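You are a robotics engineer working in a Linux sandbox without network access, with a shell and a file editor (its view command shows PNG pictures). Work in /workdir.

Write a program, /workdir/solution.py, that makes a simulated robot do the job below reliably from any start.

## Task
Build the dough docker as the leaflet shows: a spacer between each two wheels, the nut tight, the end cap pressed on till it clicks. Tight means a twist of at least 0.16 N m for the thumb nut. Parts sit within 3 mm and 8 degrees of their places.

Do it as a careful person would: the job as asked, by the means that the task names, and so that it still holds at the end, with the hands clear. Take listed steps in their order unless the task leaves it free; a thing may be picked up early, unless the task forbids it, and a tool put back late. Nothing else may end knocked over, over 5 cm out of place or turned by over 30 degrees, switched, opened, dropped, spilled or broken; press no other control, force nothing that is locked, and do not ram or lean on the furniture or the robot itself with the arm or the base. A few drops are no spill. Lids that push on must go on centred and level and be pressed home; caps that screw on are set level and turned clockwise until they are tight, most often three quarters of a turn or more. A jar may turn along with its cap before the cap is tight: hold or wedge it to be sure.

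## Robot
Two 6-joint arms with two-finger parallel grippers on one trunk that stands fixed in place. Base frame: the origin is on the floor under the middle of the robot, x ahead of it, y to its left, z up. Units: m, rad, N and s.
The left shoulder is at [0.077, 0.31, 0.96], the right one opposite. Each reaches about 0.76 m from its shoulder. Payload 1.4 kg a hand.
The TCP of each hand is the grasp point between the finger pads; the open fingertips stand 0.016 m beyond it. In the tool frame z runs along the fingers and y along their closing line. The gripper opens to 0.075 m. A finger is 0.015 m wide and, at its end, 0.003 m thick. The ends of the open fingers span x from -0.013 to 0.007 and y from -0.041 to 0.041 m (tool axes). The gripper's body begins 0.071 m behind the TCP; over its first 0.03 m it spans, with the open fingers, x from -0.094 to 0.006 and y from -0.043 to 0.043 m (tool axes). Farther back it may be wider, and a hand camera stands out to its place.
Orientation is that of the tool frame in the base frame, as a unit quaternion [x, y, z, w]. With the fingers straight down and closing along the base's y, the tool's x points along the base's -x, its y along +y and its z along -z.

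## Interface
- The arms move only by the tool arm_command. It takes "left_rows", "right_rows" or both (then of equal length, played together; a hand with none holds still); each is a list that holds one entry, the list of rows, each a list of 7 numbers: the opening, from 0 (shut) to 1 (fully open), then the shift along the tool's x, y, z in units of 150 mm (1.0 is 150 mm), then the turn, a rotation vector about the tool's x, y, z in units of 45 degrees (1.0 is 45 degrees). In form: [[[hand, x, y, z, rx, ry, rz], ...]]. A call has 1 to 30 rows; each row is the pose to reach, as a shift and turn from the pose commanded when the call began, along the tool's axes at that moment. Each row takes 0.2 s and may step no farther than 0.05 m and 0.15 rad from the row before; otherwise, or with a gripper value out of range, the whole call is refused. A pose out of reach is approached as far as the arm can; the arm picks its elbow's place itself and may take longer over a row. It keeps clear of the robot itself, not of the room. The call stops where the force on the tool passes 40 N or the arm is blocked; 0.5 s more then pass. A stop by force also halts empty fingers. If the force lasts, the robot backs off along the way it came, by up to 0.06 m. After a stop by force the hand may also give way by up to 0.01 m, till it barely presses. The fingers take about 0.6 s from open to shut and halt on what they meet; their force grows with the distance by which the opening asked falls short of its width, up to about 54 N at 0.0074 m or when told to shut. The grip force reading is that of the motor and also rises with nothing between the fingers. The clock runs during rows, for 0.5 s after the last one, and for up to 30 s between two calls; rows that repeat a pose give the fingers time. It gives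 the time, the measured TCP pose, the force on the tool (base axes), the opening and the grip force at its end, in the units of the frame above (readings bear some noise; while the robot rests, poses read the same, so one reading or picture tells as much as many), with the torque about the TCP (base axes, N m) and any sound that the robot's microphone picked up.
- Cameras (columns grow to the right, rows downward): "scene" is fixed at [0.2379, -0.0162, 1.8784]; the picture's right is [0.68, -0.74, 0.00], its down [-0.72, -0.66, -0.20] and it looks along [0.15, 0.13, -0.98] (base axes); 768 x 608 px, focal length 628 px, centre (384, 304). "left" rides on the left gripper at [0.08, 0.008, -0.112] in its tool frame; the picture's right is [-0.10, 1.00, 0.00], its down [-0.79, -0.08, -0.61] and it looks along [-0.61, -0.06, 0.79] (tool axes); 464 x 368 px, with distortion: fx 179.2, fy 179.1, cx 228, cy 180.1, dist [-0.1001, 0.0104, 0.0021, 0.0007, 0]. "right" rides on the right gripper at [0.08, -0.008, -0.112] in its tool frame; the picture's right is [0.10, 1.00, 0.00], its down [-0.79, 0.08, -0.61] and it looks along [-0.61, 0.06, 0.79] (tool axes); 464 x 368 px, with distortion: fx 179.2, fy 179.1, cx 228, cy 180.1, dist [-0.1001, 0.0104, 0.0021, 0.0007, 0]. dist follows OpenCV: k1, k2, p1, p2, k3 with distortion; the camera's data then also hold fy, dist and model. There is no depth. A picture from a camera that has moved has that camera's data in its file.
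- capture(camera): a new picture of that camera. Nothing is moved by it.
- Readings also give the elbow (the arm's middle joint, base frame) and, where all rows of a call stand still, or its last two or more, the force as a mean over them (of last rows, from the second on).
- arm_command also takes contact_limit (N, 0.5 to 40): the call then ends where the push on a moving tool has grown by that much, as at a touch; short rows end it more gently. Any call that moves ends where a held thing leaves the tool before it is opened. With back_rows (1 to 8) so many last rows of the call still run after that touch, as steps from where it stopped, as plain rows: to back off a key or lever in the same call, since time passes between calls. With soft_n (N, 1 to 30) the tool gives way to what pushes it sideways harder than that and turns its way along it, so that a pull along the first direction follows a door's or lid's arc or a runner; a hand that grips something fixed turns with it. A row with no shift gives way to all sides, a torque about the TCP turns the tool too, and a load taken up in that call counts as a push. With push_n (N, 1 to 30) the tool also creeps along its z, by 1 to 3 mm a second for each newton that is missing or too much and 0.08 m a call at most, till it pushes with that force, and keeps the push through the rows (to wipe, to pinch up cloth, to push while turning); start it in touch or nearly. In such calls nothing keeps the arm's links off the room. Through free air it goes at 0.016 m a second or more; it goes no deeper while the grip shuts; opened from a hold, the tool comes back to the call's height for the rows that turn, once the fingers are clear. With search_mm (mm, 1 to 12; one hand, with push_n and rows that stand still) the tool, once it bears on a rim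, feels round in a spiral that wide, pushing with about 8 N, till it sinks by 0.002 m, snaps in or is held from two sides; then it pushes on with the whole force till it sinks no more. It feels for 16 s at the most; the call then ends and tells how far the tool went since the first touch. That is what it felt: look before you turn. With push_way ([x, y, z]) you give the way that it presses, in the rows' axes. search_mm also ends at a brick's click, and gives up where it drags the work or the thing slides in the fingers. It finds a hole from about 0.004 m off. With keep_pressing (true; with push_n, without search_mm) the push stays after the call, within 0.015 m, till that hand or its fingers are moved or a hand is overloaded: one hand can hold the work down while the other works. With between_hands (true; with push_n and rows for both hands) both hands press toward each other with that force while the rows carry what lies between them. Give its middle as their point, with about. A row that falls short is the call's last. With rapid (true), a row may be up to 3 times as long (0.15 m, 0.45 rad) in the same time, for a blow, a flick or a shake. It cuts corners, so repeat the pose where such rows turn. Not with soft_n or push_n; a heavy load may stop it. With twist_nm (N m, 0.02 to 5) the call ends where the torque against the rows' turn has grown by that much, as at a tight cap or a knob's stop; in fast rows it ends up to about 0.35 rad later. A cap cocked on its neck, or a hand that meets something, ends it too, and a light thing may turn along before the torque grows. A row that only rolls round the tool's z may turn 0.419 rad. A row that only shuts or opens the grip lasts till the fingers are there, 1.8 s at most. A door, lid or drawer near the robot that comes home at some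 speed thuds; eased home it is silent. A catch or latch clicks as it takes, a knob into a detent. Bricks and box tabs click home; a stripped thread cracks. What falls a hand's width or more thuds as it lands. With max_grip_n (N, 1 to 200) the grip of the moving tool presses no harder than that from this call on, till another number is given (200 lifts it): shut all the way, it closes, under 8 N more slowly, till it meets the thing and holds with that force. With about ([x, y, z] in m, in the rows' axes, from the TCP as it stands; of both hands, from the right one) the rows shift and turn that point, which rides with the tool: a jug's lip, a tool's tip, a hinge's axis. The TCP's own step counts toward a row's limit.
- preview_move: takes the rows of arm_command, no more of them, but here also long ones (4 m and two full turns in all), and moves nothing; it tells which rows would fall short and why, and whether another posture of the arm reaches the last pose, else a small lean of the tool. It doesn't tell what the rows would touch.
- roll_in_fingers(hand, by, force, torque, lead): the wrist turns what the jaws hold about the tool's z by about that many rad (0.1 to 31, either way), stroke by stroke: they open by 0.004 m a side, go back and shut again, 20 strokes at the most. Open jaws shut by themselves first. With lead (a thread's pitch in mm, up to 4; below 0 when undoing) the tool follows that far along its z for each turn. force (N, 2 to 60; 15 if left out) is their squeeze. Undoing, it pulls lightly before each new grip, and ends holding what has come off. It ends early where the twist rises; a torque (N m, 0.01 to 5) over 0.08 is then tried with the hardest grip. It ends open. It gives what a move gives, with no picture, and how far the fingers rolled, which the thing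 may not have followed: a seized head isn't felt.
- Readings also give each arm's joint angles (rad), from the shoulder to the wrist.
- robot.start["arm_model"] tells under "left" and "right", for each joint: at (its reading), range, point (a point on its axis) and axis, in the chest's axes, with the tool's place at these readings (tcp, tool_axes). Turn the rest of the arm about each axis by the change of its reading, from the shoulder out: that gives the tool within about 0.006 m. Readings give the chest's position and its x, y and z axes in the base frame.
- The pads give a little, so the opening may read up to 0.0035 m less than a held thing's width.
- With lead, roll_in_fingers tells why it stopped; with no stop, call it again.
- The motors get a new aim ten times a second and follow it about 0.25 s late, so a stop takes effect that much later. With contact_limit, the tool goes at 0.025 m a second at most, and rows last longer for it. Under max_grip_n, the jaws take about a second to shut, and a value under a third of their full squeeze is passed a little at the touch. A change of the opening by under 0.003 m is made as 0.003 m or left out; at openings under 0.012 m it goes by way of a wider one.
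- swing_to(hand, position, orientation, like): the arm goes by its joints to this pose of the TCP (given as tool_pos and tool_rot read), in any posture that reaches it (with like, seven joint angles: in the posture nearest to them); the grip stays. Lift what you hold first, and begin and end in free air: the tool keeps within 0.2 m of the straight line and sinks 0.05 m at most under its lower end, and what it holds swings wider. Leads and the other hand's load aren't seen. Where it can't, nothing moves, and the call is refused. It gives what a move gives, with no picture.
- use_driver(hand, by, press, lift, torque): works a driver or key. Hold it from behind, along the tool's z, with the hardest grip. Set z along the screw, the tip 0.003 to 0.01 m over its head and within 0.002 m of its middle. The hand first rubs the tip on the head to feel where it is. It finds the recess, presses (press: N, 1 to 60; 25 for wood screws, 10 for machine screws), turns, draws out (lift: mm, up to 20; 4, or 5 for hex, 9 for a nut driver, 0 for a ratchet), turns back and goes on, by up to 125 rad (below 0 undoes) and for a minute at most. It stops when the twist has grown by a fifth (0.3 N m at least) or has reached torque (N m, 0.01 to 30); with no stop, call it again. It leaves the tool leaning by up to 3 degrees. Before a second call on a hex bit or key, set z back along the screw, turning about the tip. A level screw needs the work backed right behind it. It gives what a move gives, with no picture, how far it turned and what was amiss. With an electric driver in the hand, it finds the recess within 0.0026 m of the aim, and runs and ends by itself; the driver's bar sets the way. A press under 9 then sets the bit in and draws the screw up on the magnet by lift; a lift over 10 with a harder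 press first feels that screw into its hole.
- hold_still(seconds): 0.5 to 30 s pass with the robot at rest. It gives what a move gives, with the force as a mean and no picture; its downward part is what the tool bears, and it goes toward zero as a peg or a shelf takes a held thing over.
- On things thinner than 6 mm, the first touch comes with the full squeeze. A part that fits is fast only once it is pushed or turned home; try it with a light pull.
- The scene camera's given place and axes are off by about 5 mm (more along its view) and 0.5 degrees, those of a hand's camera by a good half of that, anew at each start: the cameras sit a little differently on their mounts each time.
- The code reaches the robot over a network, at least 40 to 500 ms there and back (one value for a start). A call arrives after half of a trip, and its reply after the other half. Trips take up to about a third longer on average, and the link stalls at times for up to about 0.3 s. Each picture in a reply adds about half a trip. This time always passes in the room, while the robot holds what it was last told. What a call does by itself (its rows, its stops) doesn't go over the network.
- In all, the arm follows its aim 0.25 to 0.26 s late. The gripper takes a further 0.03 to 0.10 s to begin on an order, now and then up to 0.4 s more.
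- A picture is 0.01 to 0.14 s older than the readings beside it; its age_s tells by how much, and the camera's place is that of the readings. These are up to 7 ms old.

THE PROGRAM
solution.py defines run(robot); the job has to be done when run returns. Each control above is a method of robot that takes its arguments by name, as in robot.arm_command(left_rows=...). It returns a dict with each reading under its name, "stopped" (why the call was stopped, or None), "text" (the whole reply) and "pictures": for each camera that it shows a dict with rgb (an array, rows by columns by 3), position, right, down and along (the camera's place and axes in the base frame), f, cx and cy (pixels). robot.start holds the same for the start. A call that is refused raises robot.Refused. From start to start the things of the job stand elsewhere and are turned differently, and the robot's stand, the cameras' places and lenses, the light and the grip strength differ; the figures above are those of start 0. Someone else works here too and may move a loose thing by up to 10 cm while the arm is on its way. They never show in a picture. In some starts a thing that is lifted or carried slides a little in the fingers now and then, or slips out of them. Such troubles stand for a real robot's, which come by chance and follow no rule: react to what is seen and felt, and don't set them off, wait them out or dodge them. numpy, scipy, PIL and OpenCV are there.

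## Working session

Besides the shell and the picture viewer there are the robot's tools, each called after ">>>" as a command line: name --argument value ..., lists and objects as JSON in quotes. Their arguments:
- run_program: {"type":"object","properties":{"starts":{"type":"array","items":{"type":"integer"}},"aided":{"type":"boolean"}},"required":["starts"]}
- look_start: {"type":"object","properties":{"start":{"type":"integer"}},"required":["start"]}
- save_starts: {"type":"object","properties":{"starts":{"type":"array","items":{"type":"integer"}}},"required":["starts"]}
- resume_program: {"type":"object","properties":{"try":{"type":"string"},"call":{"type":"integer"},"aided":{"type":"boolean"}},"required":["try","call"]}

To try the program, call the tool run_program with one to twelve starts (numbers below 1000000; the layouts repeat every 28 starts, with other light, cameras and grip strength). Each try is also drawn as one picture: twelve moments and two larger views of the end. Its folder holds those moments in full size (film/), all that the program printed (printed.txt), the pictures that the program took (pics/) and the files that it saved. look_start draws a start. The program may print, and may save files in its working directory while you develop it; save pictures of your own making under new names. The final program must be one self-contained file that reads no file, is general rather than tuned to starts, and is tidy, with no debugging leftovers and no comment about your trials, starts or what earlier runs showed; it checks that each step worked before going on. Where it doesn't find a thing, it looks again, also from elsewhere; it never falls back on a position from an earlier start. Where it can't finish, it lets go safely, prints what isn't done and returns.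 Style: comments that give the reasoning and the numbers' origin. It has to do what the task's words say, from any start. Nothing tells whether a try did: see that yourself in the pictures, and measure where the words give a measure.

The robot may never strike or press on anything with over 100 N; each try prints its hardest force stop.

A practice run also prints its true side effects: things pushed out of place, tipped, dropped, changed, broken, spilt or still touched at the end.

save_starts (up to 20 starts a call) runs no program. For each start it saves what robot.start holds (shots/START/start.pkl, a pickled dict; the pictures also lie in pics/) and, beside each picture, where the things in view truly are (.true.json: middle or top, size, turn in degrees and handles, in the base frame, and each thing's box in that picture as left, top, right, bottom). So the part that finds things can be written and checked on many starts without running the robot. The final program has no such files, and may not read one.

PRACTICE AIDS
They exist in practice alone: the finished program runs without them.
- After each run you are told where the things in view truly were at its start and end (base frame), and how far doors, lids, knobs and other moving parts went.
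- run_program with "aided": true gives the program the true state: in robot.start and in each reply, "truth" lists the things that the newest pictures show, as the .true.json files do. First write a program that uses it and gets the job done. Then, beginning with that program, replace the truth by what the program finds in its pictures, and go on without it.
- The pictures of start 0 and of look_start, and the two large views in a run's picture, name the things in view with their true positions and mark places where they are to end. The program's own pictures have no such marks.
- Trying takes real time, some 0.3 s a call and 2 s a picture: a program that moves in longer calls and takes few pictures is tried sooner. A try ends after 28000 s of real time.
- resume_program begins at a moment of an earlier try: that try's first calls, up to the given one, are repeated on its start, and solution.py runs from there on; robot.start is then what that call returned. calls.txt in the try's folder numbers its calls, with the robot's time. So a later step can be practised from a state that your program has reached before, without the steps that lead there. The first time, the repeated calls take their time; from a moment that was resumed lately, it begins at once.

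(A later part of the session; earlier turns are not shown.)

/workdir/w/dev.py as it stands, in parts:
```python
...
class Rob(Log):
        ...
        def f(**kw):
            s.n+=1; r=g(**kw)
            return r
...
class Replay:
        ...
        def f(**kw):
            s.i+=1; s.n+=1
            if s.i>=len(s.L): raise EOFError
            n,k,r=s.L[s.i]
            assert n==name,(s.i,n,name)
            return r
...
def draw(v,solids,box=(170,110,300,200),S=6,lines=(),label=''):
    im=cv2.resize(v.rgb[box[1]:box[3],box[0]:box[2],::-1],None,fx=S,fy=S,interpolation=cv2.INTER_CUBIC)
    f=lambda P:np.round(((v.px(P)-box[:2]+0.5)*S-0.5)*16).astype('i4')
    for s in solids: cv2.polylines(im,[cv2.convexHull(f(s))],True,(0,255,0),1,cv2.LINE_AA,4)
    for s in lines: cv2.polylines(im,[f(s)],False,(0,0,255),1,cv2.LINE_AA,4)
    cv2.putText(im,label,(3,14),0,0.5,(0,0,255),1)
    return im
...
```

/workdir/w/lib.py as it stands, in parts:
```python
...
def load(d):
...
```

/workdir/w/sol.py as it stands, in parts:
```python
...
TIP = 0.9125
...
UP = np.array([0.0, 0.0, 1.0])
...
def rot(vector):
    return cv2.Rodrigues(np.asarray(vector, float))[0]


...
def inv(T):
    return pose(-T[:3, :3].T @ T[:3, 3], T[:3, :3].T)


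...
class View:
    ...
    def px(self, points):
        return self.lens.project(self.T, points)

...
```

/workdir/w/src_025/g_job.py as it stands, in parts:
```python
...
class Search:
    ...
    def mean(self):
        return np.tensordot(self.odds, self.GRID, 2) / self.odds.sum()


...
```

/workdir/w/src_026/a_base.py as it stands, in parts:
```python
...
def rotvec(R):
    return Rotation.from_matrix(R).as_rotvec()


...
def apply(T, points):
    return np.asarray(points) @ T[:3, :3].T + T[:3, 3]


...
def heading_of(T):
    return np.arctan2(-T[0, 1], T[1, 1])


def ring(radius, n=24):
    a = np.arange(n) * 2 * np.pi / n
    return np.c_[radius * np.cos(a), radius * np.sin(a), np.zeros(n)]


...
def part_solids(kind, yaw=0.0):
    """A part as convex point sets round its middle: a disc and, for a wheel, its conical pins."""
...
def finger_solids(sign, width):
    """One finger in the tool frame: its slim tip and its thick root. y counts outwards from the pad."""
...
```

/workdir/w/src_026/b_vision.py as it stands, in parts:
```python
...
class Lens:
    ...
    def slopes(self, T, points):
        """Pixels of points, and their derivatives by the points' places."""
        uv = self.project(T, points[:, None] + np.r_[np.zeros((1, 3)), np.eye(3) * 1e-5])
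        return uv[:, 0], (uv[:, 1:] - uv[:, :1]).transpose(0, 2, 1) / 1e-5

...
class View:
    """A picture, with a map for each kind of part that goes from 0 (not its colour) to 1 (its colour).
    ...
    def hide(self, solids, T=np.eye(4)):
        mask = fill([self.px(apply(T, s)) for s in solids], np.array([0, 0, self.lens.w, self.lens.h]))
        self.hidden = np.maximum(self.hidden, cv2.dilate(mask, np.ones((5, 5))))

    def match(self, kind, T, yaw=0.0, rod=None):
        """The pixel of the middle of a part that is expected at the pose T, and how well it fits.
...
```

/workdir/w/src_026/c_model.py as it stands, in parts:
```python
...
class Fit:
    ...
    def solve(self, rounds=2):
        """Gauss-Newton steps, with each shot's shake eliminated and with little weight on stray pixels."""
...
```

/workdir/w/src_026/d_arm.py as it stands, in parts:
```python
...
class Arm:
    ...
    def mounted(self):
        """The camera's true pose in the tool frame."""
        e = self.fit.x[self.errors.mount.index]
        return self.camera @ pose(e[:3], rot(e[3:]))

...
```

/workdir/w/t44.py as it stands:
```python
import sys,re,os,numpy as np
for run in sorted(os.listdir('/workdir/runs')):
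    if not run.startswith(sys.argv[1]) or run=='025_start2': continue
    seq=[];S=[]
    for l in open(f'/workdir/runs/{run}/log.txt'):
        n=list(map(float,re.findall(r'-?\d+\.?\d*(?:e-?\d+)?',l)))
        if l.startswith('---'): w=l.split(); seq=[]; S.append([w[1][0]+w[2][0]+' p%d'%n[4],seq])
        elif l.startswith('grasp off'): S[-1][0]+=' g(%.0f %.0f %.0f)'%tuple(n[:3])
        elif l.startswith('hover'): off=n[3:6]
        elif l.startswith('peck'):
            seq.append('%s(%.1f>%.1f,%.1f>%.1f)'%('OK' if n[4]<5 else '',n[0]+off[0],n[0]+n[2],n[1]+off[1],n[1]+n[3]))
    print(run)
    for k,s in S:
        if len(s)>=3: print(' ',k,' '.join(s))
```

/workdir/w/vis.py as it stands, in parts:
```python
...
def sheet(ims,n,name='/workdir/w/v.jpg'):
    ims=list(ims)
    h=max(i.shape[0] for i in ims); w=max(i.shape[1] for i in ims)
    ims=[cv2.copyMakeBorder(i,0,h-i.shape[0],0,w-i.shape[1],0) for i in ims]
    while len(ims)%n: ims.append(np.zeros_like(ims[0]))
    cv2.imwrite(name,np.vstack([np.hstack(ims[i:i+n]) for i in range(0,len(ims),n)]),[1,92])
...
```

View /workdir/w/v.jpg

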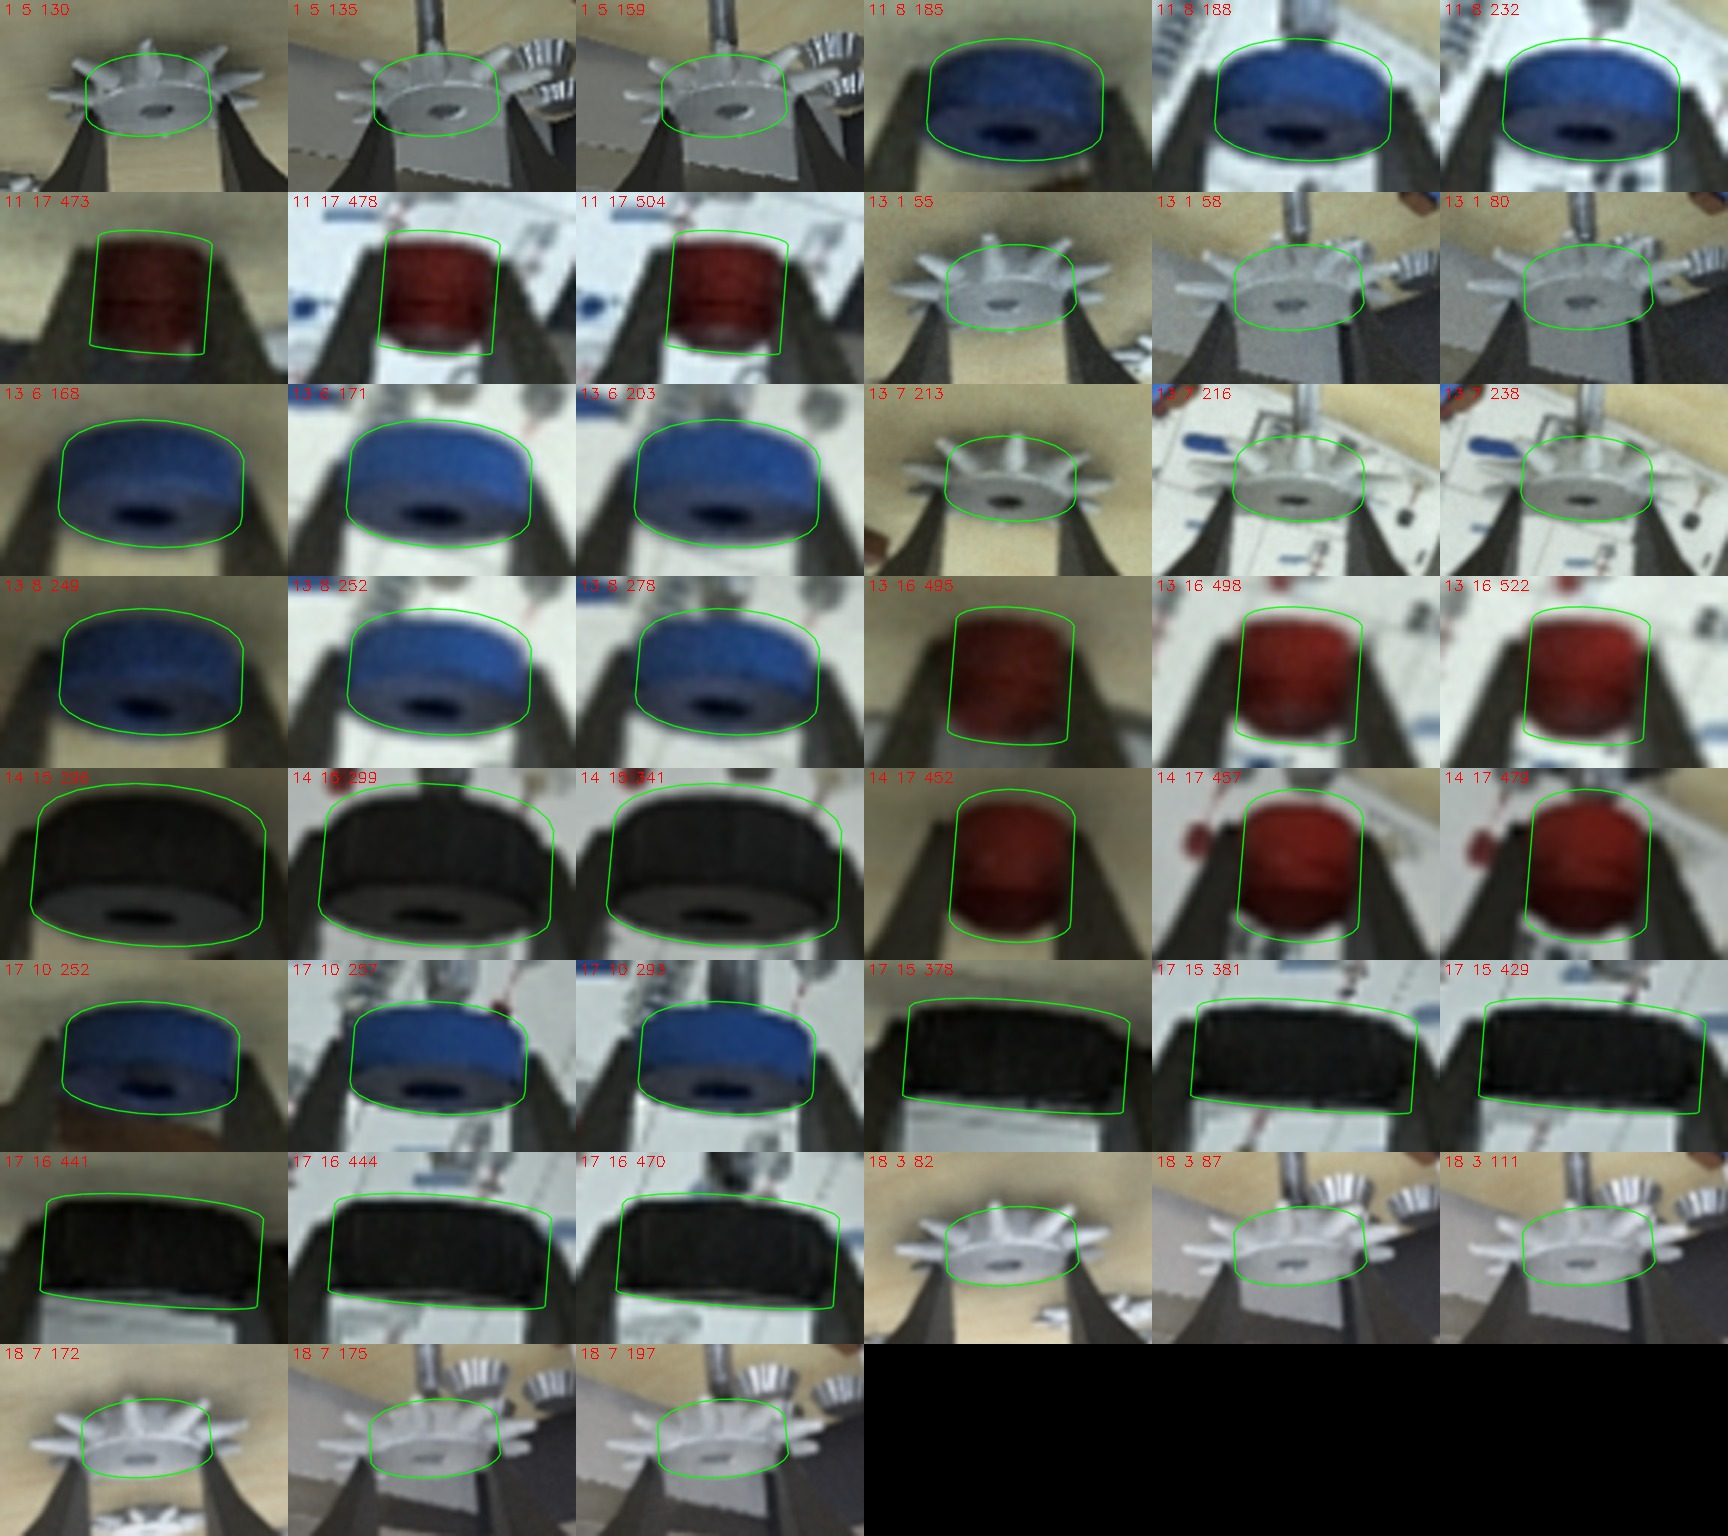

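```bash
cd /workdir/w; sed -i 's/len(s)>=3/len(s)>=5/' t44.py; python t44.py 026; cat > t50.py <<'E'
import sys,re,os,numpy as np
np.set_printoptions(precision=1,suppress=True,linewidth=220)
for run in sorted(os.listdir('/workdir/runs')):
    if not run.startswith(sys.argv[1]): continue
    D={}
    for l in open(f'/workdir/runs/{run}/log.txt'):
        n=list(map(float,re.findall(r'-?\d+\.?\d*(?:e-?\d+)?',l)))
        if l.startswith('---'): w=l.split(); key=w[2][0]; kind=w[1][0]
        elif l.startswith('peck') and n[4]<5: D.setdefault(key,[]).append('%s%.1f,%.1f'%(kind,n[0]+n[2],n[1]+n[3]+.6))
    for key,v in D.items(): print(run[4:],key,' '.join(v))
E
python t50.py 026
```

```text
026_start0
026_start1
  wl p35 g(-1 -0 0) (-1.3>4.7,0.1>-2.2) (-2.2>4.5,0.7>-1.8) (-2.6>3.1,-1.3>-2.8) (0.5>5.6,0.1>-1.7) (-4.4>1.6,0.4>-0.8) OK(-0.8>0.7,-1.1>-0.9)
026_start11
  sr p35 g(1 -1 1) (-1.6>4.3,-0.0>0.5) (-1.8>3.7,0.7>1.7) (-0.6>5.0,1.4>1.3) (-5.2>-1.7,0.3>1.3) (0.2>5.1,0.2>1.8) (-3.4>0.4,1.3>2.6) (-1.1>1.6,-0.2>0.5) (-0.6>4.6,1.5>2.8) (-4.2>1.6,-1.7>-0.1) (3.0>8.2,-0.0>2.1)
  cr p50 g(1 -1 1) (-1.0>4.3,1.5>2.5) (-1.9>3.6,0.9>1.5) (0.5>5.6,1.1>1.6) (-3.0>2.0,1.5>2.3) (-0.1>5.2,0.3>0.8) (0.3>5.8,1.9>3.1) OK(-3.9>-1.8,0.4>0.9)
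026_start13
  wl p35 g(1 -0 2) (-1.6>2.8,-0.6>-0.9) (-2.5>2.2,0.2>-1.7) (-3.1>1.3,0.1>-1.4) (-0.0>4.5,-0.4>-0.7) (-4.2>0.4,0.1>-0.2) OK(-1.3>-0.8,0.5>1.0)
  sr p35 g(1 -0 1) (-1.9>3.2,-1.1>-2.0) (-2.1>3.6,-0.8>-0.9) (-1.5>4.8,-0.4>-1.7) (-5.4>1.4,-0.7>-2.3) (-1.8>3.4,-1.7>-2.7) (1.3>7.0,-0.6>0.4) OK(-3.1>-0.9,1.0>-1.1)
  wr p35 g(2 1 1) (-1.6>2.9,-1.0>-1.4) (-2.9>2.9,-0.7>-0.9) (-1.5>5.0,-0.8>-0.9) (-3.6>0.0,-1.2>-1.9) (-0.1>4.5,-0.4>-0.7) OK(-2.5>-3.6,0.1>0.2)
  sr p35 g(0 -1 1) (-1.4>2.7,-0.4>-1.4) (-2.5>1.9,-0.6>-1.5) (-2.2>4.1,-1.1>-1.7) (0.4>5.2,-0.6>-1.1) (-3.2>0.7,-1.3>0.7) OK(-3.8>-2.3,0.9>-0.5)
  cr p44 g(2 1 1) (-2.5>1.3,-0.4>-1.1) (-2.5>2.1,0.0>-0.1) (-2.1>3.5,-0.4>-0.6) (-4.0>1.2,-0.3>-0.4) (-1.6>4.6,0.5>-0.4) (-0.9>2.6,-1.6>-1.8) OK(-3.3>-3.6,0.4>0.1)
026_start14
  nr p40 g(1 0 0) (-2.3>1.6,-0.5>-2.1) (-1.5>4.1,-0.5>-2.0) (-1.2>4.6,-2.0>-2.6) (-3.0>0.6,-1.2>-0.3) (-0.2>4.7,-0.3>-1.3) (-3.3>-0.0,-0.4>-0.6) (2.3>5.3,-0.6>-1.2) (-4.4>2.1,-1.3>-2.6) (-0.4>2.6,1.1>-0.1) (0.3>5.1,-2.4>-2.9)
  cr p35 g(2 1 0) (-2.3>2.2,-1.0>-1.8) (-1.1>2.7,-1.5>-1.9) (-1.0>2.3,0.1>-0.9) (-2.7>1.3,-0.8>-0.8) (0.1>4.1,-1.5>-1.7) OK(-4.5>-3.1,-0.6>-2.3)
026_start15
  wl p35 g(8 1 2) (-3.6>3.3,-0.6>-0.8) (-1.2>0.1,1.2>-3.4) (-3.8>-0.3,0.9>-1.9) (-1.4>2.6,-0.5>-2.5) OK(-4.2>-3.7,-0.4>-1.5)
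026_start17
  sr p35 g(-0 -0 1) (-2.7>2.0,0.7>-2.3) (-3.9>-0.2,-2.0>-2.6) (0.4>-1.4,-0.2>-1.1) (-2.2>0.7,-1.2>-2.1) OK(-4.6>-3.5,0.0>-2.4)
  sr p40 g(0 1 1) (-2.1>2.2,-0.7>-2.5) (-4.1>2.7,-2.0>-2.4) (0.3>2.4,-0.8>-1.9) (-2.5>2.5,-0.7>-1.8) (-2.4>2.1,-2.9>-3.6) (-4.9>-0.4,-0.8>-2.3) (1.4>4.7,-2.5>-3.4) OK(-3.0>-1.7,-0.6>-1.1)
  nr p52 g(2 1 -3) (-1.4>-0.3,-1.6>-1.9) (-3.1>0.1,-0.9>-1.7) (-0.8>4.1,-1.2>-1.0) (-5.4>-0.1,-1.3>-2.2) (-2.3>0.9,-0.3>-1.8) (-3.3>0.6,-2.3>-2.8) (2.2>2.7,-1.8>-2.1) (0.3>3.5,-0.1>-2.1) (-3.0>-0.3,-1.6>-1.5) (-2.2>1.8,-2.0>-2.3)
  nr p52 g(-0 1 -2) (-2.8>1.7,-1.1>-2.0) (-0.4>2.0,-0.9>-2.3) (-3.2>-0.6,-0.9>-2.0) (-2.1>-0.2,-3.1>-3.7) (-4.1>-0.4,-0.3>-0.5) OK(-1.9>0.1,0.1>-1.2)
026_start18
  wl p40 g(5 1 -1) (-3.3>4.2,0.4>0.1) (-1.2>4.8,0.4>-2.1) (-2.1>3.7,0.2>-3.3) (-4.3>1.9,-1.1>-3.0) (-0.9>6.4,-0.7>-4.1) OK(-4.9>-3.6,1.2>-0.5)
  wl p40 g(4 1 1) (-3.8>2.6,0.5>-1.1) (-2.7>3.9,-0.2>-3.7) (-3.9>0.7,-0.6>-3.6) (-1.8>4.2,0.6>-0.9) (-3.9>-0.3,1.2>-1.7) OK(-6.4>-3.3,-0.3>0.1)
026_start2
  br p35 g(-0 -1 -0) (-2.5>1.2,0.5>0.2) (-0.6>5.4,0.3>-0.5) (-2.8>2.6,-0.7>-0.6) (0.4>5.8,0.3>-0.4) OK(-3.4>-0.9,0.5>-0.1)
026_start4
start0 r b-1.9,0.7 s-2.2,-0.1 s-2.2,1.1 s-2.2,0.4 s-2.0,0.2 s-2.7,0.1 n-1.8,1.6 c-2.9,2.3
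start0 l w-1.8,-0.3 w-2.1,0.0 w-1.9,-0.1 w-1.9,-0.1 w-1.1,-0.6 w-1.7,-0.4 s-1.0,-0.6 w-1.2,0.0 b-0.0,-0.6
start1 r b-1.9,0.4 w-2.7,1.0 s-1.3,0.3 s-2.3,1.7 s-2.9,1.8 w-4.3,1.5 s-2.7,1.8 b-2.1,2.1 n-1.9,1.4 c-1.6,2.8
start1 l w-0.8,-0.2 w0.7,-0.3 w-0.4,-0.7 s-0.4,-1.9 w0.1,-0.1 s-1.0,-0.1 w-0.0,-0.1
start11 l b-3.3,0.5 w-3.3,-0.6 w-3.4,0.3 w-3.0,-1.3 w-3.7,-0.2 s-4.4,-0.9 w-2.9,-0.7 w-2.7,-1.0 w-2.2,-0.7 b-0.8,-0.7
start11 r s-1.7,0.5 s-0.3,1.1 s-0.3,0.6 s-0.8,1.9 s-0.2,1.2 n-0.5,1.5 c-1.8,1.5
start13 r b-1.0,-1.2 s-1.4,-1.1 s-1.5,-0.8 s-0.9,-0.5 w-3.6,0.8 s-2.3,0.1 s-0.9,-0.3 n-1.9,-0.1 c-3.6,0.7
start13 l w-0.8,1.6 w-1.9,2.2 w-1.5,1.7 w-2.1,2.8 w-1.2,1.8 s-2.2,2.2 w-3.7,2.7 b-1.6,2.6
start14 l b-2.7,0.0 w-2.4,1.2 w-3.5,0.6 s-2.5,0.5 w-3.0,1.6 w-3.2,1.6 w-2.6,2.5 w-3.1,2.0 s-2.7,1.6 w-2.5,1.4 b-2.0,3.3 n-2.3,2.6
start14 r s-0.8,-0.8 s-1.2,-1.5 s-1.0,-0.9 s-1.0,-0.3 c-3.1,-1.7
start15 r b-3.1,-1.8 s-4.5,-0.7 s-2.5,0.1 s-3.1,-0.3 s-3.7,0.2 s-3.6,0.3 b-3.9,-0.5 n-3.1,0.1 c-4.1,0.6
start15 l w-2.1,1.0 w-1.4,0.1 w-2.5,0.8 w-2.4,0.2 w-1.2,-0.4 s-3.3,-0.3 w-3.7,-0.9 w-2.3,2.2
start17 l b-1.0,0.1 w-1.4,0.9 w-1.8,0.8 w-3.5,2.7 w-3.2,2.1 s-1.9,1.5 w-1.5,2.4 w-1.8,3.0 s-2.2,2.7 w-1.4,2.4
start17 r s-1.7,-1.1 s-3.5,-1.8 s-1.1,-1.3 s-1.7,-0.5 b-2.0,-1.0 n0.1,-0.6 c-1.7,-0.8
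start18 r b-1.9,-0.3 w-3.4,0.2 s-1.8,-0.4 s-2.9,-0.4 w-2.5,0.9 s-3.1,-0.3 s-2.9,-0.0 s-2.2,2.1 s-3.7,1.8 b-3.0,1.2 n-2.1,2.4 c-2.8,2.0
start18 l w-3.6,0.1 w-3.3,0.7 w-2.0,-0.1 w-1.6,0.5 w-1.0,0.2
start2 r b-1.6,0.5 s-0.9,0.2 s-1.5,0.2 s-0.5,1.2 s-1.2,-0.4 s-0.0,1.1 b-0.9,0.5 n0.2,1.1 c-0.3,0.5
start2 l w-2.9,0.1 w-1.7,0.2 s-2.2,0.4 w-3.7,0.3 w-3.8,0.9 w-3.6,1.1 w-2.8,0.7 w-5.1,2.8
start4 l b-1.9,-1.0 w-1.1,-0.5 w-1.7,-0.4 s-2.7,-1.2 w-0.5,-1.1 w-1.5,-0.7 w-2.1,-0.5 w-1.2,-1.3 w-1.0,-2.0
start4 r s-2.2,1.4 s-1.7,1.5 s-1.3,1.6 s-0.2,2.0 s-1.6,2.7 b-2.3,2.3 n-2.3,3.3 c-2.2,2.4
```

```bash
cd /workdir/w; cat > t51.py <<'E'
from dev import *
import sys
for run,side in [('026_start14','left'),('026_start4','right'),('026_start17','left'),('026_start17','right'),('026_start2','left')]:
    print(run,side)
    for n in (0,3,6,9,12,15):
        j=pickle.load(open('ck/%s_s%d.pkl'%(run,n),'rb'))[0]; a=j.bench.arms[side]
        e=j.bench.fit.x[a.errors.mount.index]
        print('  ',n,e[:3]*1000,np.degrees(e[3:]),'TCP in cam',apply(inv(a.mounted()),[0,0,0.013])*1000,'creep',j.bench.creep*1000,'lag',a.lags[1]*1000)
    print('  aside',np.array(j.held_aside[a])*1000)
E
python t51.py
```

```text
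026_start14 left
   0 [-0.07  2.17  3.01] [-0.22 -0.02 -0.12] TCP in cam [  0.13 -15.21 144.79] creep [0.36 0.27] lag [ 0.  1. -2.  0.  0.  0.]
   3 [-0.48  2.09  1.11] [-0.33  0.01 -0.11] TCP in cam [  0.48 -15.42 146.67] creep [ 2.41 -0.14] lag [ 1.    1.55  2.74  1.67 -0.58 -3.5 ]
   6 [-0.55  2.1   0.83] [-0.34  0.01 -0.1 ] TCP in cam [  0.56 -15.45 146.95] creep [ 2.72 -0.39] lag [-0.35  0.56  2.86 -0.97 -3.84 -2.8 ]
   9 [-0.58  2.08  0.54] [-0.36  0.   -0.12] TCP in cam [  0.6  -15.49 147.23] creep [ 3.22 -0.18] lag [-0.34  0.95  3.79 -2.7  -2.64 -1.67]
   12 [-0.54  2.07  0.5 ] [-0.37  0.   -0.14] TCP in cam [  0.57 -15.49 147.27] creep [3.49 0.01] lag [-0.08  0.69  2.72 -2.13 -2.36 -1.37]
   15 [-0.37  2.04  0.79] [-0.36  0.01 -0.18] TCP in cam [  0.39 -15.44 146.99] creep [ 2.93 -0.01] lag [-0.46  0.16  2.39  0.8   1.84 -1.53]
  aside [ 0.19 -0.32 -0.27  1.77 -1.99  0.95 -1.52 -0.33 -1.8  -0.36]
026_start4 right
   0 [ 1.94  4.16 -1.52] [ 0.1  -0.07 -0.07] TCP in cam [ -1.84 -16.64 149.22] creep [0.5  0.21] lag [ 0.  1. -2.  0.  0.  0.]
   3 [ 1.79  3.97 -0.19] [ 0.11 -0.22 -0.07] TCP in cam [ -1.32 -16.42 147.9 ] creep [ 0.48 -0.83] lag [-0.98  1.76 -4.83  2.57  9.84 -0.97]
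   6 [ 1.75  3.99 -0.06] [ 0.13 -0.21 -0.06] TCP in cam [ -1.29 -16.4  147.78] creep [ 1.56 -0.03] lag [-0.98  1.76 -4.83  2.57  9.84 -0.97]
   9 [ 1.98  3.91 -0.19] [ 0.09 -0.27 -0.11] TCP in cam [ -1.36 -16.41 147.89] creep [ 2.08 -0.18] lag [-1.1   1.38 -4.63 -3.1   8.94 -0.15]
   12 [ 2.    3.91 -1.35] [-0.02 -0.24  0.02] TCP in cam [ -1.48 -16.7  149.02] creep [ 1.74 -0.35] lag [-0.29  0.61  2.87 -1.42 -2.08 -1.92]
   15 [ 1.9   3.75 -0.83] [-0.07 -0.28  0.04] TCP in cam [ -1.3  -16.68 148.49] creep [1.04 0.81] lag [ 0.41  0.38  3.01  2.56 -3.72 -5.5 ]
  aside [1.13 1.02 1.09 1.48 1.12 0.7 ]
026_start17 left
   0 [ 0.55  0.04 -1.01] [0.01 0.16 0.03] TCP in cam [ -0.98 -12.48 148.87] creep [0.15 0.12] lag [ 0.  1. -2.  0.  0.  0.]
   3 [ 0.2  -0.02 -1.48] [0.01 0.24 0.12] TCP in cam [ -0.85 -12.44 149.34] creep [ 0.62 -0.12] lag [-0.72  0.11  2.83  2.72  2.48  4.37]
   6 [ 0.09 -0.12 -1.65] [-0.03  0.26  0.14] TCP in cam [ -0.79 -12.44 149.51] creep [1.49 0.93] lag [ 0.92  0.63  2.64 -3.65 -4.63  2.31]
   9 [ 0.06 -0.14 -1.67] [-0.02  0.29  0.15] TCP in cam [ -0.85 -12.4  149.53] creep [1.43 0.87] lag [ 0.17  0.79  0.37 -1.8  -1.42  1.96]
   12 [ 0.09 -0.16 -1.62] [-0.02  0.29  0.15] TCP in cam [ -0.89 -12.39 149.48] creep [2.05 0.67] lag [-0.14  1.    0.26 -0.56 -0.92  2.08]
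   15 [ 0.09 -0.22 -1.53] [-0.04  0.31  0.15] TCP in cam [ -0.93 -12.35 149.38] creep [1.58 0.14] lag [-0.89  1.1  -0.62  0.97  4.45 -0.24]
  aside [-0.45 -0.73  1.47  1.86 -0.71  1.82]
026_start17 right
   0 [ 0.2   0.93 -2.96] [-0.03  0.01  0.08] TCP in cam [ -0.36 -13.75 150.63] creep [0.15 0.12] lag [ 0.  1. -2.  0.  0.  0.]
   3 [ 0.14  0.81 -2.82] [-0.05 -0.05  0.1 ] TCP in cam [ -0.13 -13.69 150.47] creep [ 0.62 -0.12] lag [ 0.31  3.24  3.42 -0.75 -1.   -2.73]
   6 [-0.04  0.79 -1.71] [ 0.   -0.11  0.09] TCP in cam [  0.2  -13.52 149.38] creep [1.49 0.93] lag [-0.78  3.42 -0.74 -2.07  4.01 -2.37]
   9 [-0.13  0.79 -1.68] [ 0.   -0.09  0.11] TCP in cam [  0.23 -13.52 149.35] creep [1.43 0.87] lag [-0.6   2.12 -4.48 -0.72  8.81  1.72]
   12 [-0.15  0.74 -1.72] [-0.02 -0.09  0.12] TCP in cam [  0.25 -13.52 149.38] creep [2.05 0.67] lag [-1.16  2.62 -0.67 -0.42  2.22  1.19]
   15 [-0.3   0.48 -2.83] [-0.16 -0.13  0.19] TCP in cam [  0.49 -13.64 150.46] creep [1.58 0.14] lag [-0.34  2.02  1.73  1.42  5.26  1.85]
  aside [ 0.9   0.89  0.7   0.76 -0.1 ]
026_start2 left
   0 [ 0.21 -1.02 -0.53] [-0.16  0.12  0.03] TCP in cam [ -0.53 -11.86 148.37] creep [ 0.1  -0.21] lag [ 0.  1. -2.  0.  0.  0.]
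   3 [-0.07 -0.92 -1.9 ] [-0.17  0.12  0.05] TCP in cam [ -0.24 -12.01 149.73] creep [-0.25 -0.36] lag [ 0.7   1.11  3.12  0.53 -5.11  0.89]
   6 [-0.26 -0.93 -2.23] [-0.18  0.16  0.06] TCP in cam [ -0.17 -12.04 150.05] creep [ 0.24 -0.01] lag [ 0.1   1.    1.81 -1.29 -0.67 -4.58]
   9 [-0.27 -0.93 -2.2 ] [-0.18  0.17  0.07] TCP in cam [ -0.21 -12.01 150.03] creep [0.66 0.07] lag [ 0.59  0.84  1.7   3.89 -4.12 -0.53]
   12 [-0.32 -0.97 -2.31] [-0.2   0.19  0.07] TCP in cam [ -0.19 -12.02 150.14] creep [-0.09 -0.79] lag [ 0.01  0.66  2.19 -0.56 -1.77 -1.46]
   15 [-0.34 -0.95 -2.28] [-0.19  0.19  0.07] TCP in cam [ -0.19 -12.02 150.11] creep [ 0.   -0.25] lag [ 1.25  0.72  3.28  1.53 -4.59 -4.64]
  aside [-2.08  1.88 -0.62  0.92]
```

```bash
cd /workdir/w; cat > t52.py <<'E'
from dev import *
import sys
ims=[]
for run,side in [('026_start14','left'),('026_start4','right'),('026_start17','left')]:
  R=[(k,r) for k,r in enumerate(pickle.load(open('ck/%s_held.pkl'%run,'rb'))) if r['side']==side and r['seat'] is not None]
  for k,r in R[:2]+R[-4:]:
        v=r['views'][-1]
        V=View.__new__(View); V.rgb,V.lens,V.T=v['rgb'],v['lens'],v['T']
        T=v['tool']@r['pose']; c=V.px(T[:3,3]).astype(int)
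        ax=v['axle']
        ims.append(draw(V,[apply(T,s) for s in part_solids(r['kind'])[:1]]+[np.r_[ring(.0038)+ax+UP*0.86,ring(.0038)+ax+UP*TIP]],np.array([c[0]-30,c[1]-65,c[0]+30,c[1]+20]),5,label='%s %d aim%.1f seat%.1f'%(run[9:],k,r['pecks'][-1][1]*1000,r['seat'][1]*1000)))
sheet(ims,6)
E
python t52.py
```

```text
(no output)
```

View /workdir/w/v.jpg

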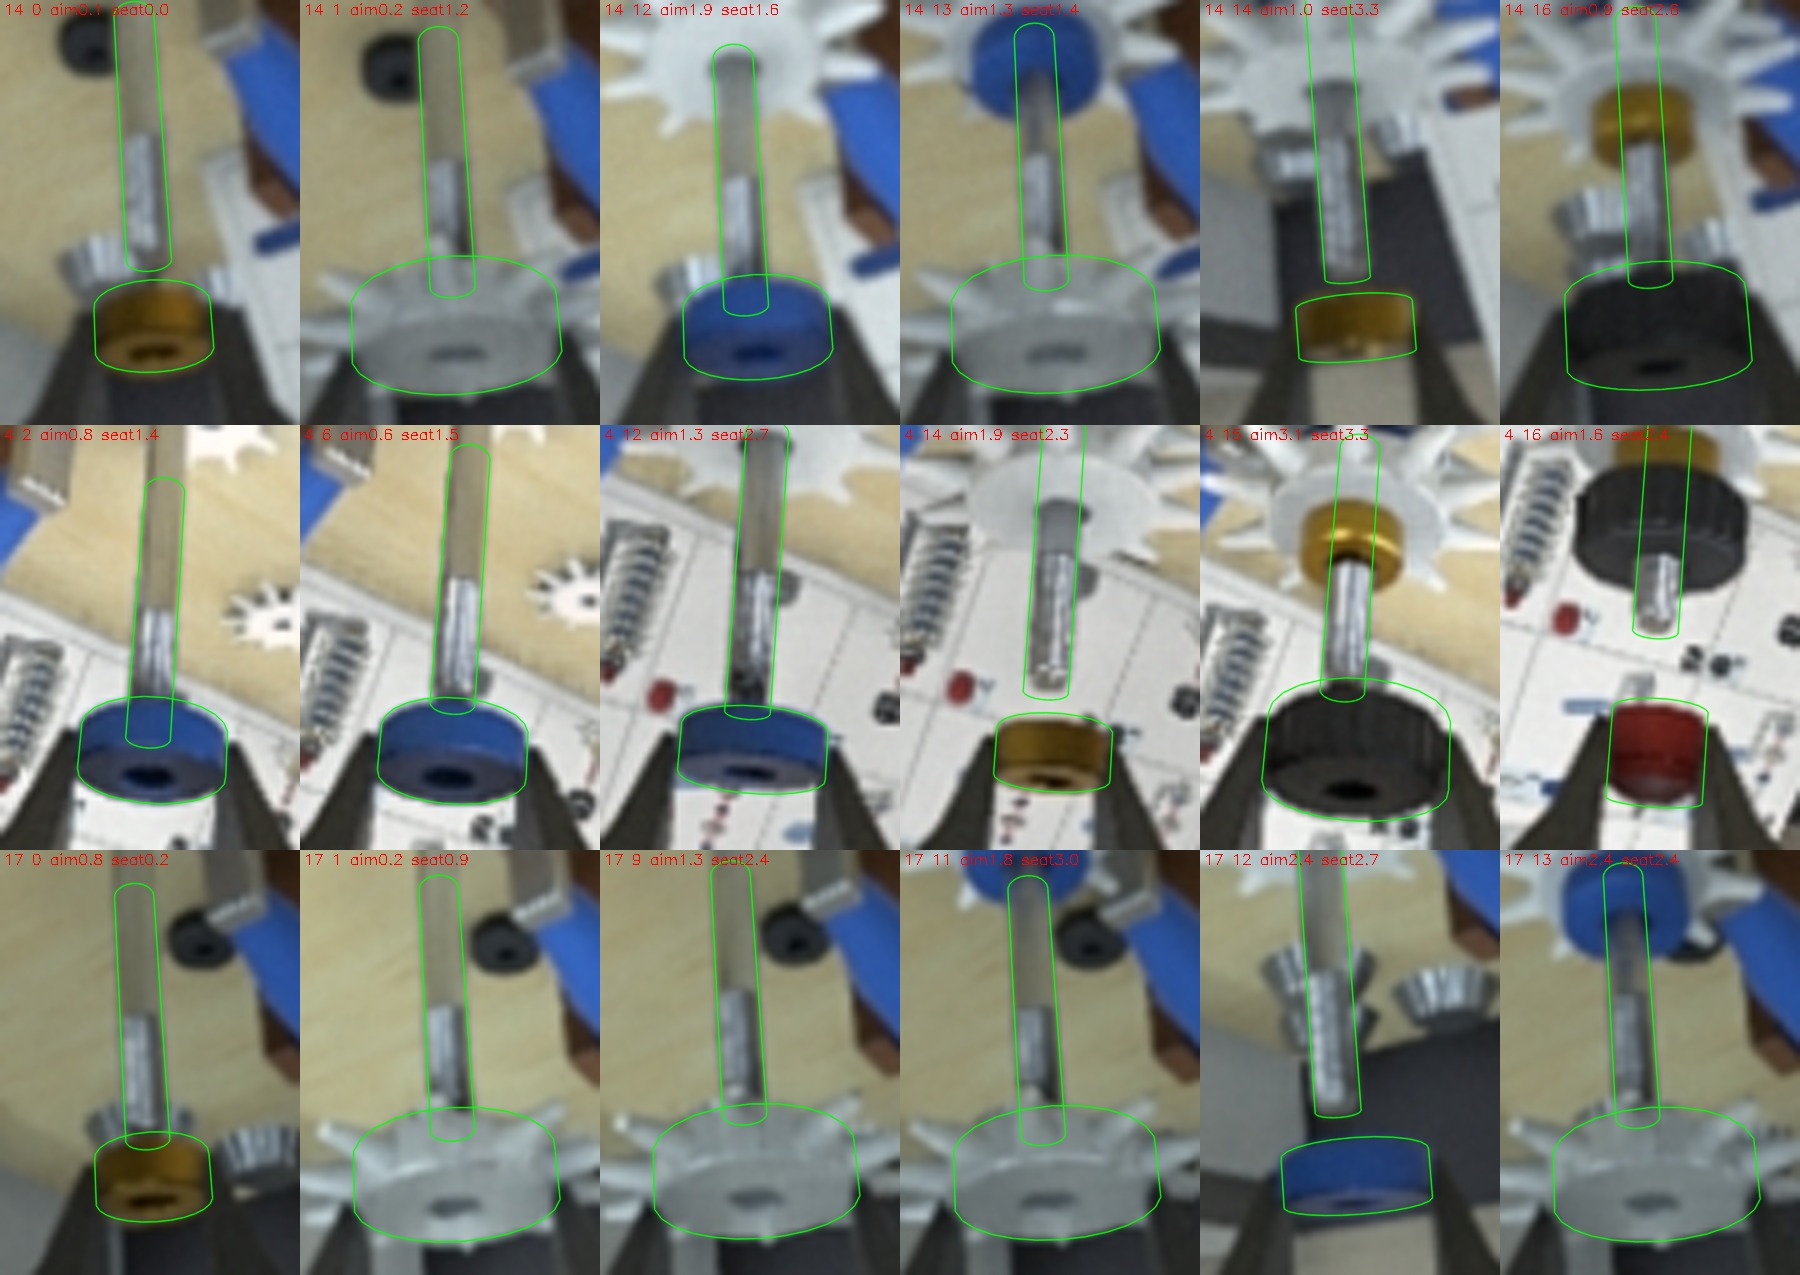

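```bash
cd /workdir/w; cat > t53.py <<'E'
import sys,re,os,numpy as np
np.set_printoptions(precision=2,suppress=True,linewidth=220)
rows=[]
for run in sorted(os.listdir('/workdir/runs')):
    if not run.startswith(tuple(sys.argv[1:])) or run=='025_start2': continue
    P=[]
    for l in open(f'/workdir/runs/{run}/log.txt'):
        n=list(map(float,re.findall(r'-?\d+\.?\d*(?:e-?\d+)?',l)))
        if l.startswith('---'): w=l.split(); side=w[2][0]=='r'; kind='bwsnc'.index(w[1][0]); k=0
        elif l.startswith('hover'): off=n[3:6]
        elif l.startswith('peck'): k+=1; P.append((side,kind,k,n[0]+off[0],n[1]+off[1],n[4]<5,n[0]+n[2],n[0],n[1],off[2]))
    P=np.array(P,float)
    for s in (0,1):
        Q=P[P[:,0]==s]
        if len(Q): m=np.median(Q[Q[:,5]>0,6]); Q[:,3]-=m; Q[:,7]-=m; rows.append(Q)
R=np.vstack(rows); print(len(R),'first-peck rate',R[R[:,2]==1,5].mean(),[round(R[(R[:,2]==1)&(R[:,1]==k),5].mean(),2) for k in range(5)])
xe=[-9,-3,-2,-1,0,1,2,9]; ye=[-9,-1.5,-.75,-.25,.25,.75,1.5,9]
for name,sel,cx,cy in (('all from',R[:,2]>0,3,4),('all aim',R[:,2]>0,7,8),('left',R[:,0]==0,3,4),('right',R[:,0]==1,3,4)):
    print(name,' rows lateral',ye,'cols ahead',xe)
    for y0,y1 in zip(ye,ye[1:]):
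        print('  ',' '.join('%3d/%-3d'%(R[m,5].sum(),m.sum()) for x0,x1 in zip(xe,xe[1:]) for m in [sel&(R[:,cx]>=x0)&(R[:,cx]<x1)&(R[:,cy]>=y0)&(R[:,cy]<y1)]))
E
python t53.py 025 026
```

```text
613 first-peck rate 0.7280966767371602 [np.float64(0.76), np.float64(0.75), np.float64(0.68), np.float64(0.67), np.float64(0.84)]
all from  rows lateral [-9, -1.5, -0.75, -0.25, 0.25, 0.75, 1.5, 9] cols ahead [-9, -3, -2, -1, 0, 1, 2, 9]
     0/1     0/2     1/3     0/7     0/3     0/1     0/2  
     0/5     6/9     4/13    9/18    3/9     0/3     0/0  
     9/19    7/20   15/32   22/44   11/20    3/8     0/6  
    10/15   12/18   18/41   24/41   13/22    4/9     0/8  
     7/16   15/19   27/37   21/33   17/24    4/8     1/4  
     0/2     2/6    12/16   18/23    8/13    1/5     0/1  
     0/1     0/0     4/6    10/12    5/8     0/0     0/0  
all aim  rows lateral [-9, -1.5, -0.75, -0.25, 0.25, 0.75, 1.5, 9] cols ahead [-9, -3, -2, -1, 0, 1, 2, 9]
     0/0     0/1     0/0     0/2     0/5     0/1     0/0  
     0/1     1/9     1/4    10/28    1/11    0/3     0/2  
     0/0     1/4     5/12   23/35    2/6     0/3     0/0  
    15/34   32/57   48/80   68/112  26/39    5/17    0/10 
     0/3     1/5    11/16   25/35    4/8     0/2     0/5  
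     0/2     1/2     7/8    11/18    2/3     0/1     0/0  
     0/0     0/0     5/7    18/21    0/1     0/0     0/0  
left  rows lateral [-9, -1.5, -0.75, -0.25, 0.25, 0.75, 1.5, 9] cols ahead [-9, -3, -2, -1, 0, 1, 2, 9]
     0/0     0/0     1/1     0/0     0/0     0/0     0/0  
     0/2     5/7     3/4     6/6     1/2     0/0     0/0  
     6/15    6/14    6/11   13/21    8/11    2/5     0/2  
     9/14    7/12    7/22   13/26    6/12    2/4     0/2  
     6/14   11/15    9/16    5/8     9/13    2/4     1/2  
     0/1     1/3     7/9     8/9     4/8     0/2     0/1  
     0/1     0/0     1/2     6/6     2/3     0/0     0/0  
right  rows lateral [-9, -1.5, -0.75, -0.25, 0.25, 0.75, 1.5, 9] cols ahead [-9, -3, -2, -1, 0, 1, 2, 9]
     0/1     0/2     0/2     0/7     0/3     0/1     0/2  
     0/3     1/2     1/9     3/12    2/7     0/3     0/0  
     3/4     1/6     9/21    9/23    3/9     1/3     0/4  
     1/1     5/6    11/19   11/15    7/10    2/5     0/6  
     1/2     4/4    18/21   16/25    8/11    2/4     0/2  
     0/1     1/3     5/7    10/14    4/5     1/3     0/0  
     0/0     0/0     3/4     4/6     3/5     0/0     0/0  
```

```bash
cd /workdir/w; cat > t54.py <<'E'
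from dev import *
import sys
for run in sorted(r for r in os.listdir('/workdir/runs') if r.startswith('026')):
  out={}
  for k,r in enumerate(pickle.load(open('ck/%s_held.pkl'%run,'rb'))):
        v=r['views'][0]
        V=View.__new__(View); V.rgb,V.lens,V.T=v['rgb'],v['lens'],v['T']; V.maps={r['kind']:v['map'].astype('f4')/255}; V.hidden=np.zeros(V.rgb.shape[:2],'f4')
        V.hide(finger_solids(-1,v['width'])+finger_solids(1,v['width']),v['tool'])
        P=r['pose'].copy(); P[1,3]=0; T=v['tool']@P
        res=[(V.match(r['kind'],T,rotvec(T[:3,:3])[2]*0+np.radians(d)),d) for d in (range(-18,18,4) if r['kind']=='wheel' else [0])]
        (uv,sc),d=max(res,key=lambda x:x[0][1])
        if uv is None: out.setdefault(r['side'],[]).append(r['kind'][0]+'?'); continue
        e,sl=V.lens.slopes(V.T,T[None,:3,3]); A=sl[0]@np.c_[v['tool'][:3,1],rot(UP*heading_of(v['tool']))[:,0]]
        x=np.linalg.solve(A,uv-e[0])*1000
        out.setdefault(r['side'],[]).append('%s%s%.1f(%.2f)'%(r['kind'][0],'[%d]'%d if r['kind']=='wheel' else '',x[0],sc))
  for s in out: print(run[4:],s[0],' '.join(out[s]))
E
python t54.py
```

```text
start0 r b1.2(0.94) s1.8(0.89) s1.8(0.73) s1.5(0.79) s1.8(0.87) s1.4(0.83) n1.2(0.76) c0.8(0.87)
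start0 l w[2]0.3(0.95) w[2]0.4(0.94) w[-2]-0.7(0.95) w[2]0.3(0.96) w[2]0.1(0.95) w[2]-0.1(0.93) s-0.6(0.87) w[2]-0.3(0.96) b-0.2(0.98)
start1 r b0.0(0.93) w[-2]-0.2(0.94) s0.3(0.88) s0.3(0.78) s0.3(0.90) w[-2]0.1(0.95) s0.1(0.87) b0.1(0.96) n0.8(0.93) c0.6(0.82)
start1 l w[2]0.7(0.97) w[2]0.3(0.97) w[2]1.0(0.97) s-0.1(0.96) w[2]0.5(0.97) s0.2(0.94) w[2]0.5(0.96)
start11 l b-0.0(0.94) w[-2]-0.3(0.96) w[2]0.4(0.95) w[-2]-0.5(0.96) w[2]0.5(0.96) s-0.1(0.93) w[2]0.5(0.96) w[-2]-0.6(0.97) w[-2]-0.4(0.96) b0.0(0.96)
start11 r s-0.4(0.86) s-0.3(0.84) s-0.1(0.82) s-0.3(0.88) s-1.0(0.85) s-0.6(0.89) n-2.3(0.92) c0.5(0.87)
start13 r b-0.1(0.97) s0.3(0.78) s0.5(0.86) s0.4(0.86) w[2]0.6(0.95) s0.1(0.87) s0.1(0.88) n0.8(0.90) c-0.2(0.84)
start13 l w[2]0.7(0.96) w[-2]0.2(0.96) w[-2]0.2(0.96) w[-2]0.3(0.96) w[2]1.0(0.97) s0.2(0.90) w[2]0.9(0.96) b-0.1(0.94)
start14 l b0.2(0.93) w[2]0.7(0.95) w[2]0.5(0.96) s-0.3(0.96) w[-2]-0.6(0.96) w[-2]-0.5(0.96) w[2]0.1(0.94) w[2]0.2(0.95) s-0.4(0.95) w[2]0.2(0.96) b-0.4(0.97) n0.3(0.94)
start14 r s-0.7(0.91) s-0.1(0.85) s-0.2(0.92) s0.0(0.86) n0.2(0.91) c-0.1(0.83)
start15 r b0.1(0.97) s0.6(0.79) s0.7(0.76) s0.3(0.87) s0.1(0.86) s0.1(0.84) b-0.0(0.88) n0.1(0.92) c0.1(0.84)
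start15 l w[2]1.2(0.96) w[2]1.3(0.96) w[2]1.1(0.97) w[2]1.3(0.96) w[-2]0.4(0.97) s0.6(0.95) w[2]1.1(0.96) w[2]0.5(0.97)
start17 l b-0.5(0.97) w[-2]-1.3(0.97) w[-2]-0.9(0.97) w[2]-0.6(0.97) w[2]-0.2(0.97) s-0.8(0.95) w[2]-0.3(0.97) w[2]-0.3(0.97) s-0.6(0.86) w[2]-0.2(0.97)
start17 r s0.8(0.85) s0.8(0.90) s0.7(0.94) s0.8(0.88) b0.0(0.96) n-0.2(0.94) n0.4(0.92) c0.2(0.87)
start18 r b0.1(0.97) w[-2]-0.3(0.97) s0.3(0.94) s-0.1(0.94) w[2]0.1(0.97) s-0.3(0.65) s-0.0(0.95) s0.1(0.85) s-0.3(0.95) b-0.3(0.94) n0.4(0.98) c-0.0(0.90)
start18 l w[-2]0.0(0.97) w[2]0.5(0.97) w[-2]-0.5(0.97) w[-2]-0.7(0.94) w[-2]-0.8(0.97)
start2 r b1.1(0.95) s1.6(0.72) s2.0(0.81) s1.2(0.84) s1.2(0.89) s1.8(0.87) b0.5(0.96) n1.6(0.95) c0.1(0.85)
start2 l w[2]0.6(0.96) w[2]0.2(0.96) s-0.7(0.94) w[2]-0.3(0.97) w[2]0.3(0.96) w[-2]-0.9(0.96) w[2]0.3(0.96) w[-2]0.1(0.65)
start4 l b-0.7(0.95) w[-2]-1.0(0.95) w[-2]-1.2(0.96) s-0.7(0.96) w[-2]-1.0(0.96) w[2]-0.3(0.97) w[2]-0.1(0.97) w[2]0.0(0.96) w[-2]-0.8(0.95)
start4 r s1.2(0.87) s1.1(0.89) s1.1(0.89) s1.5(0.87) s1.1(0.87) b0.7(0.91) n1.3(0.92) c0.5(0.83)
```

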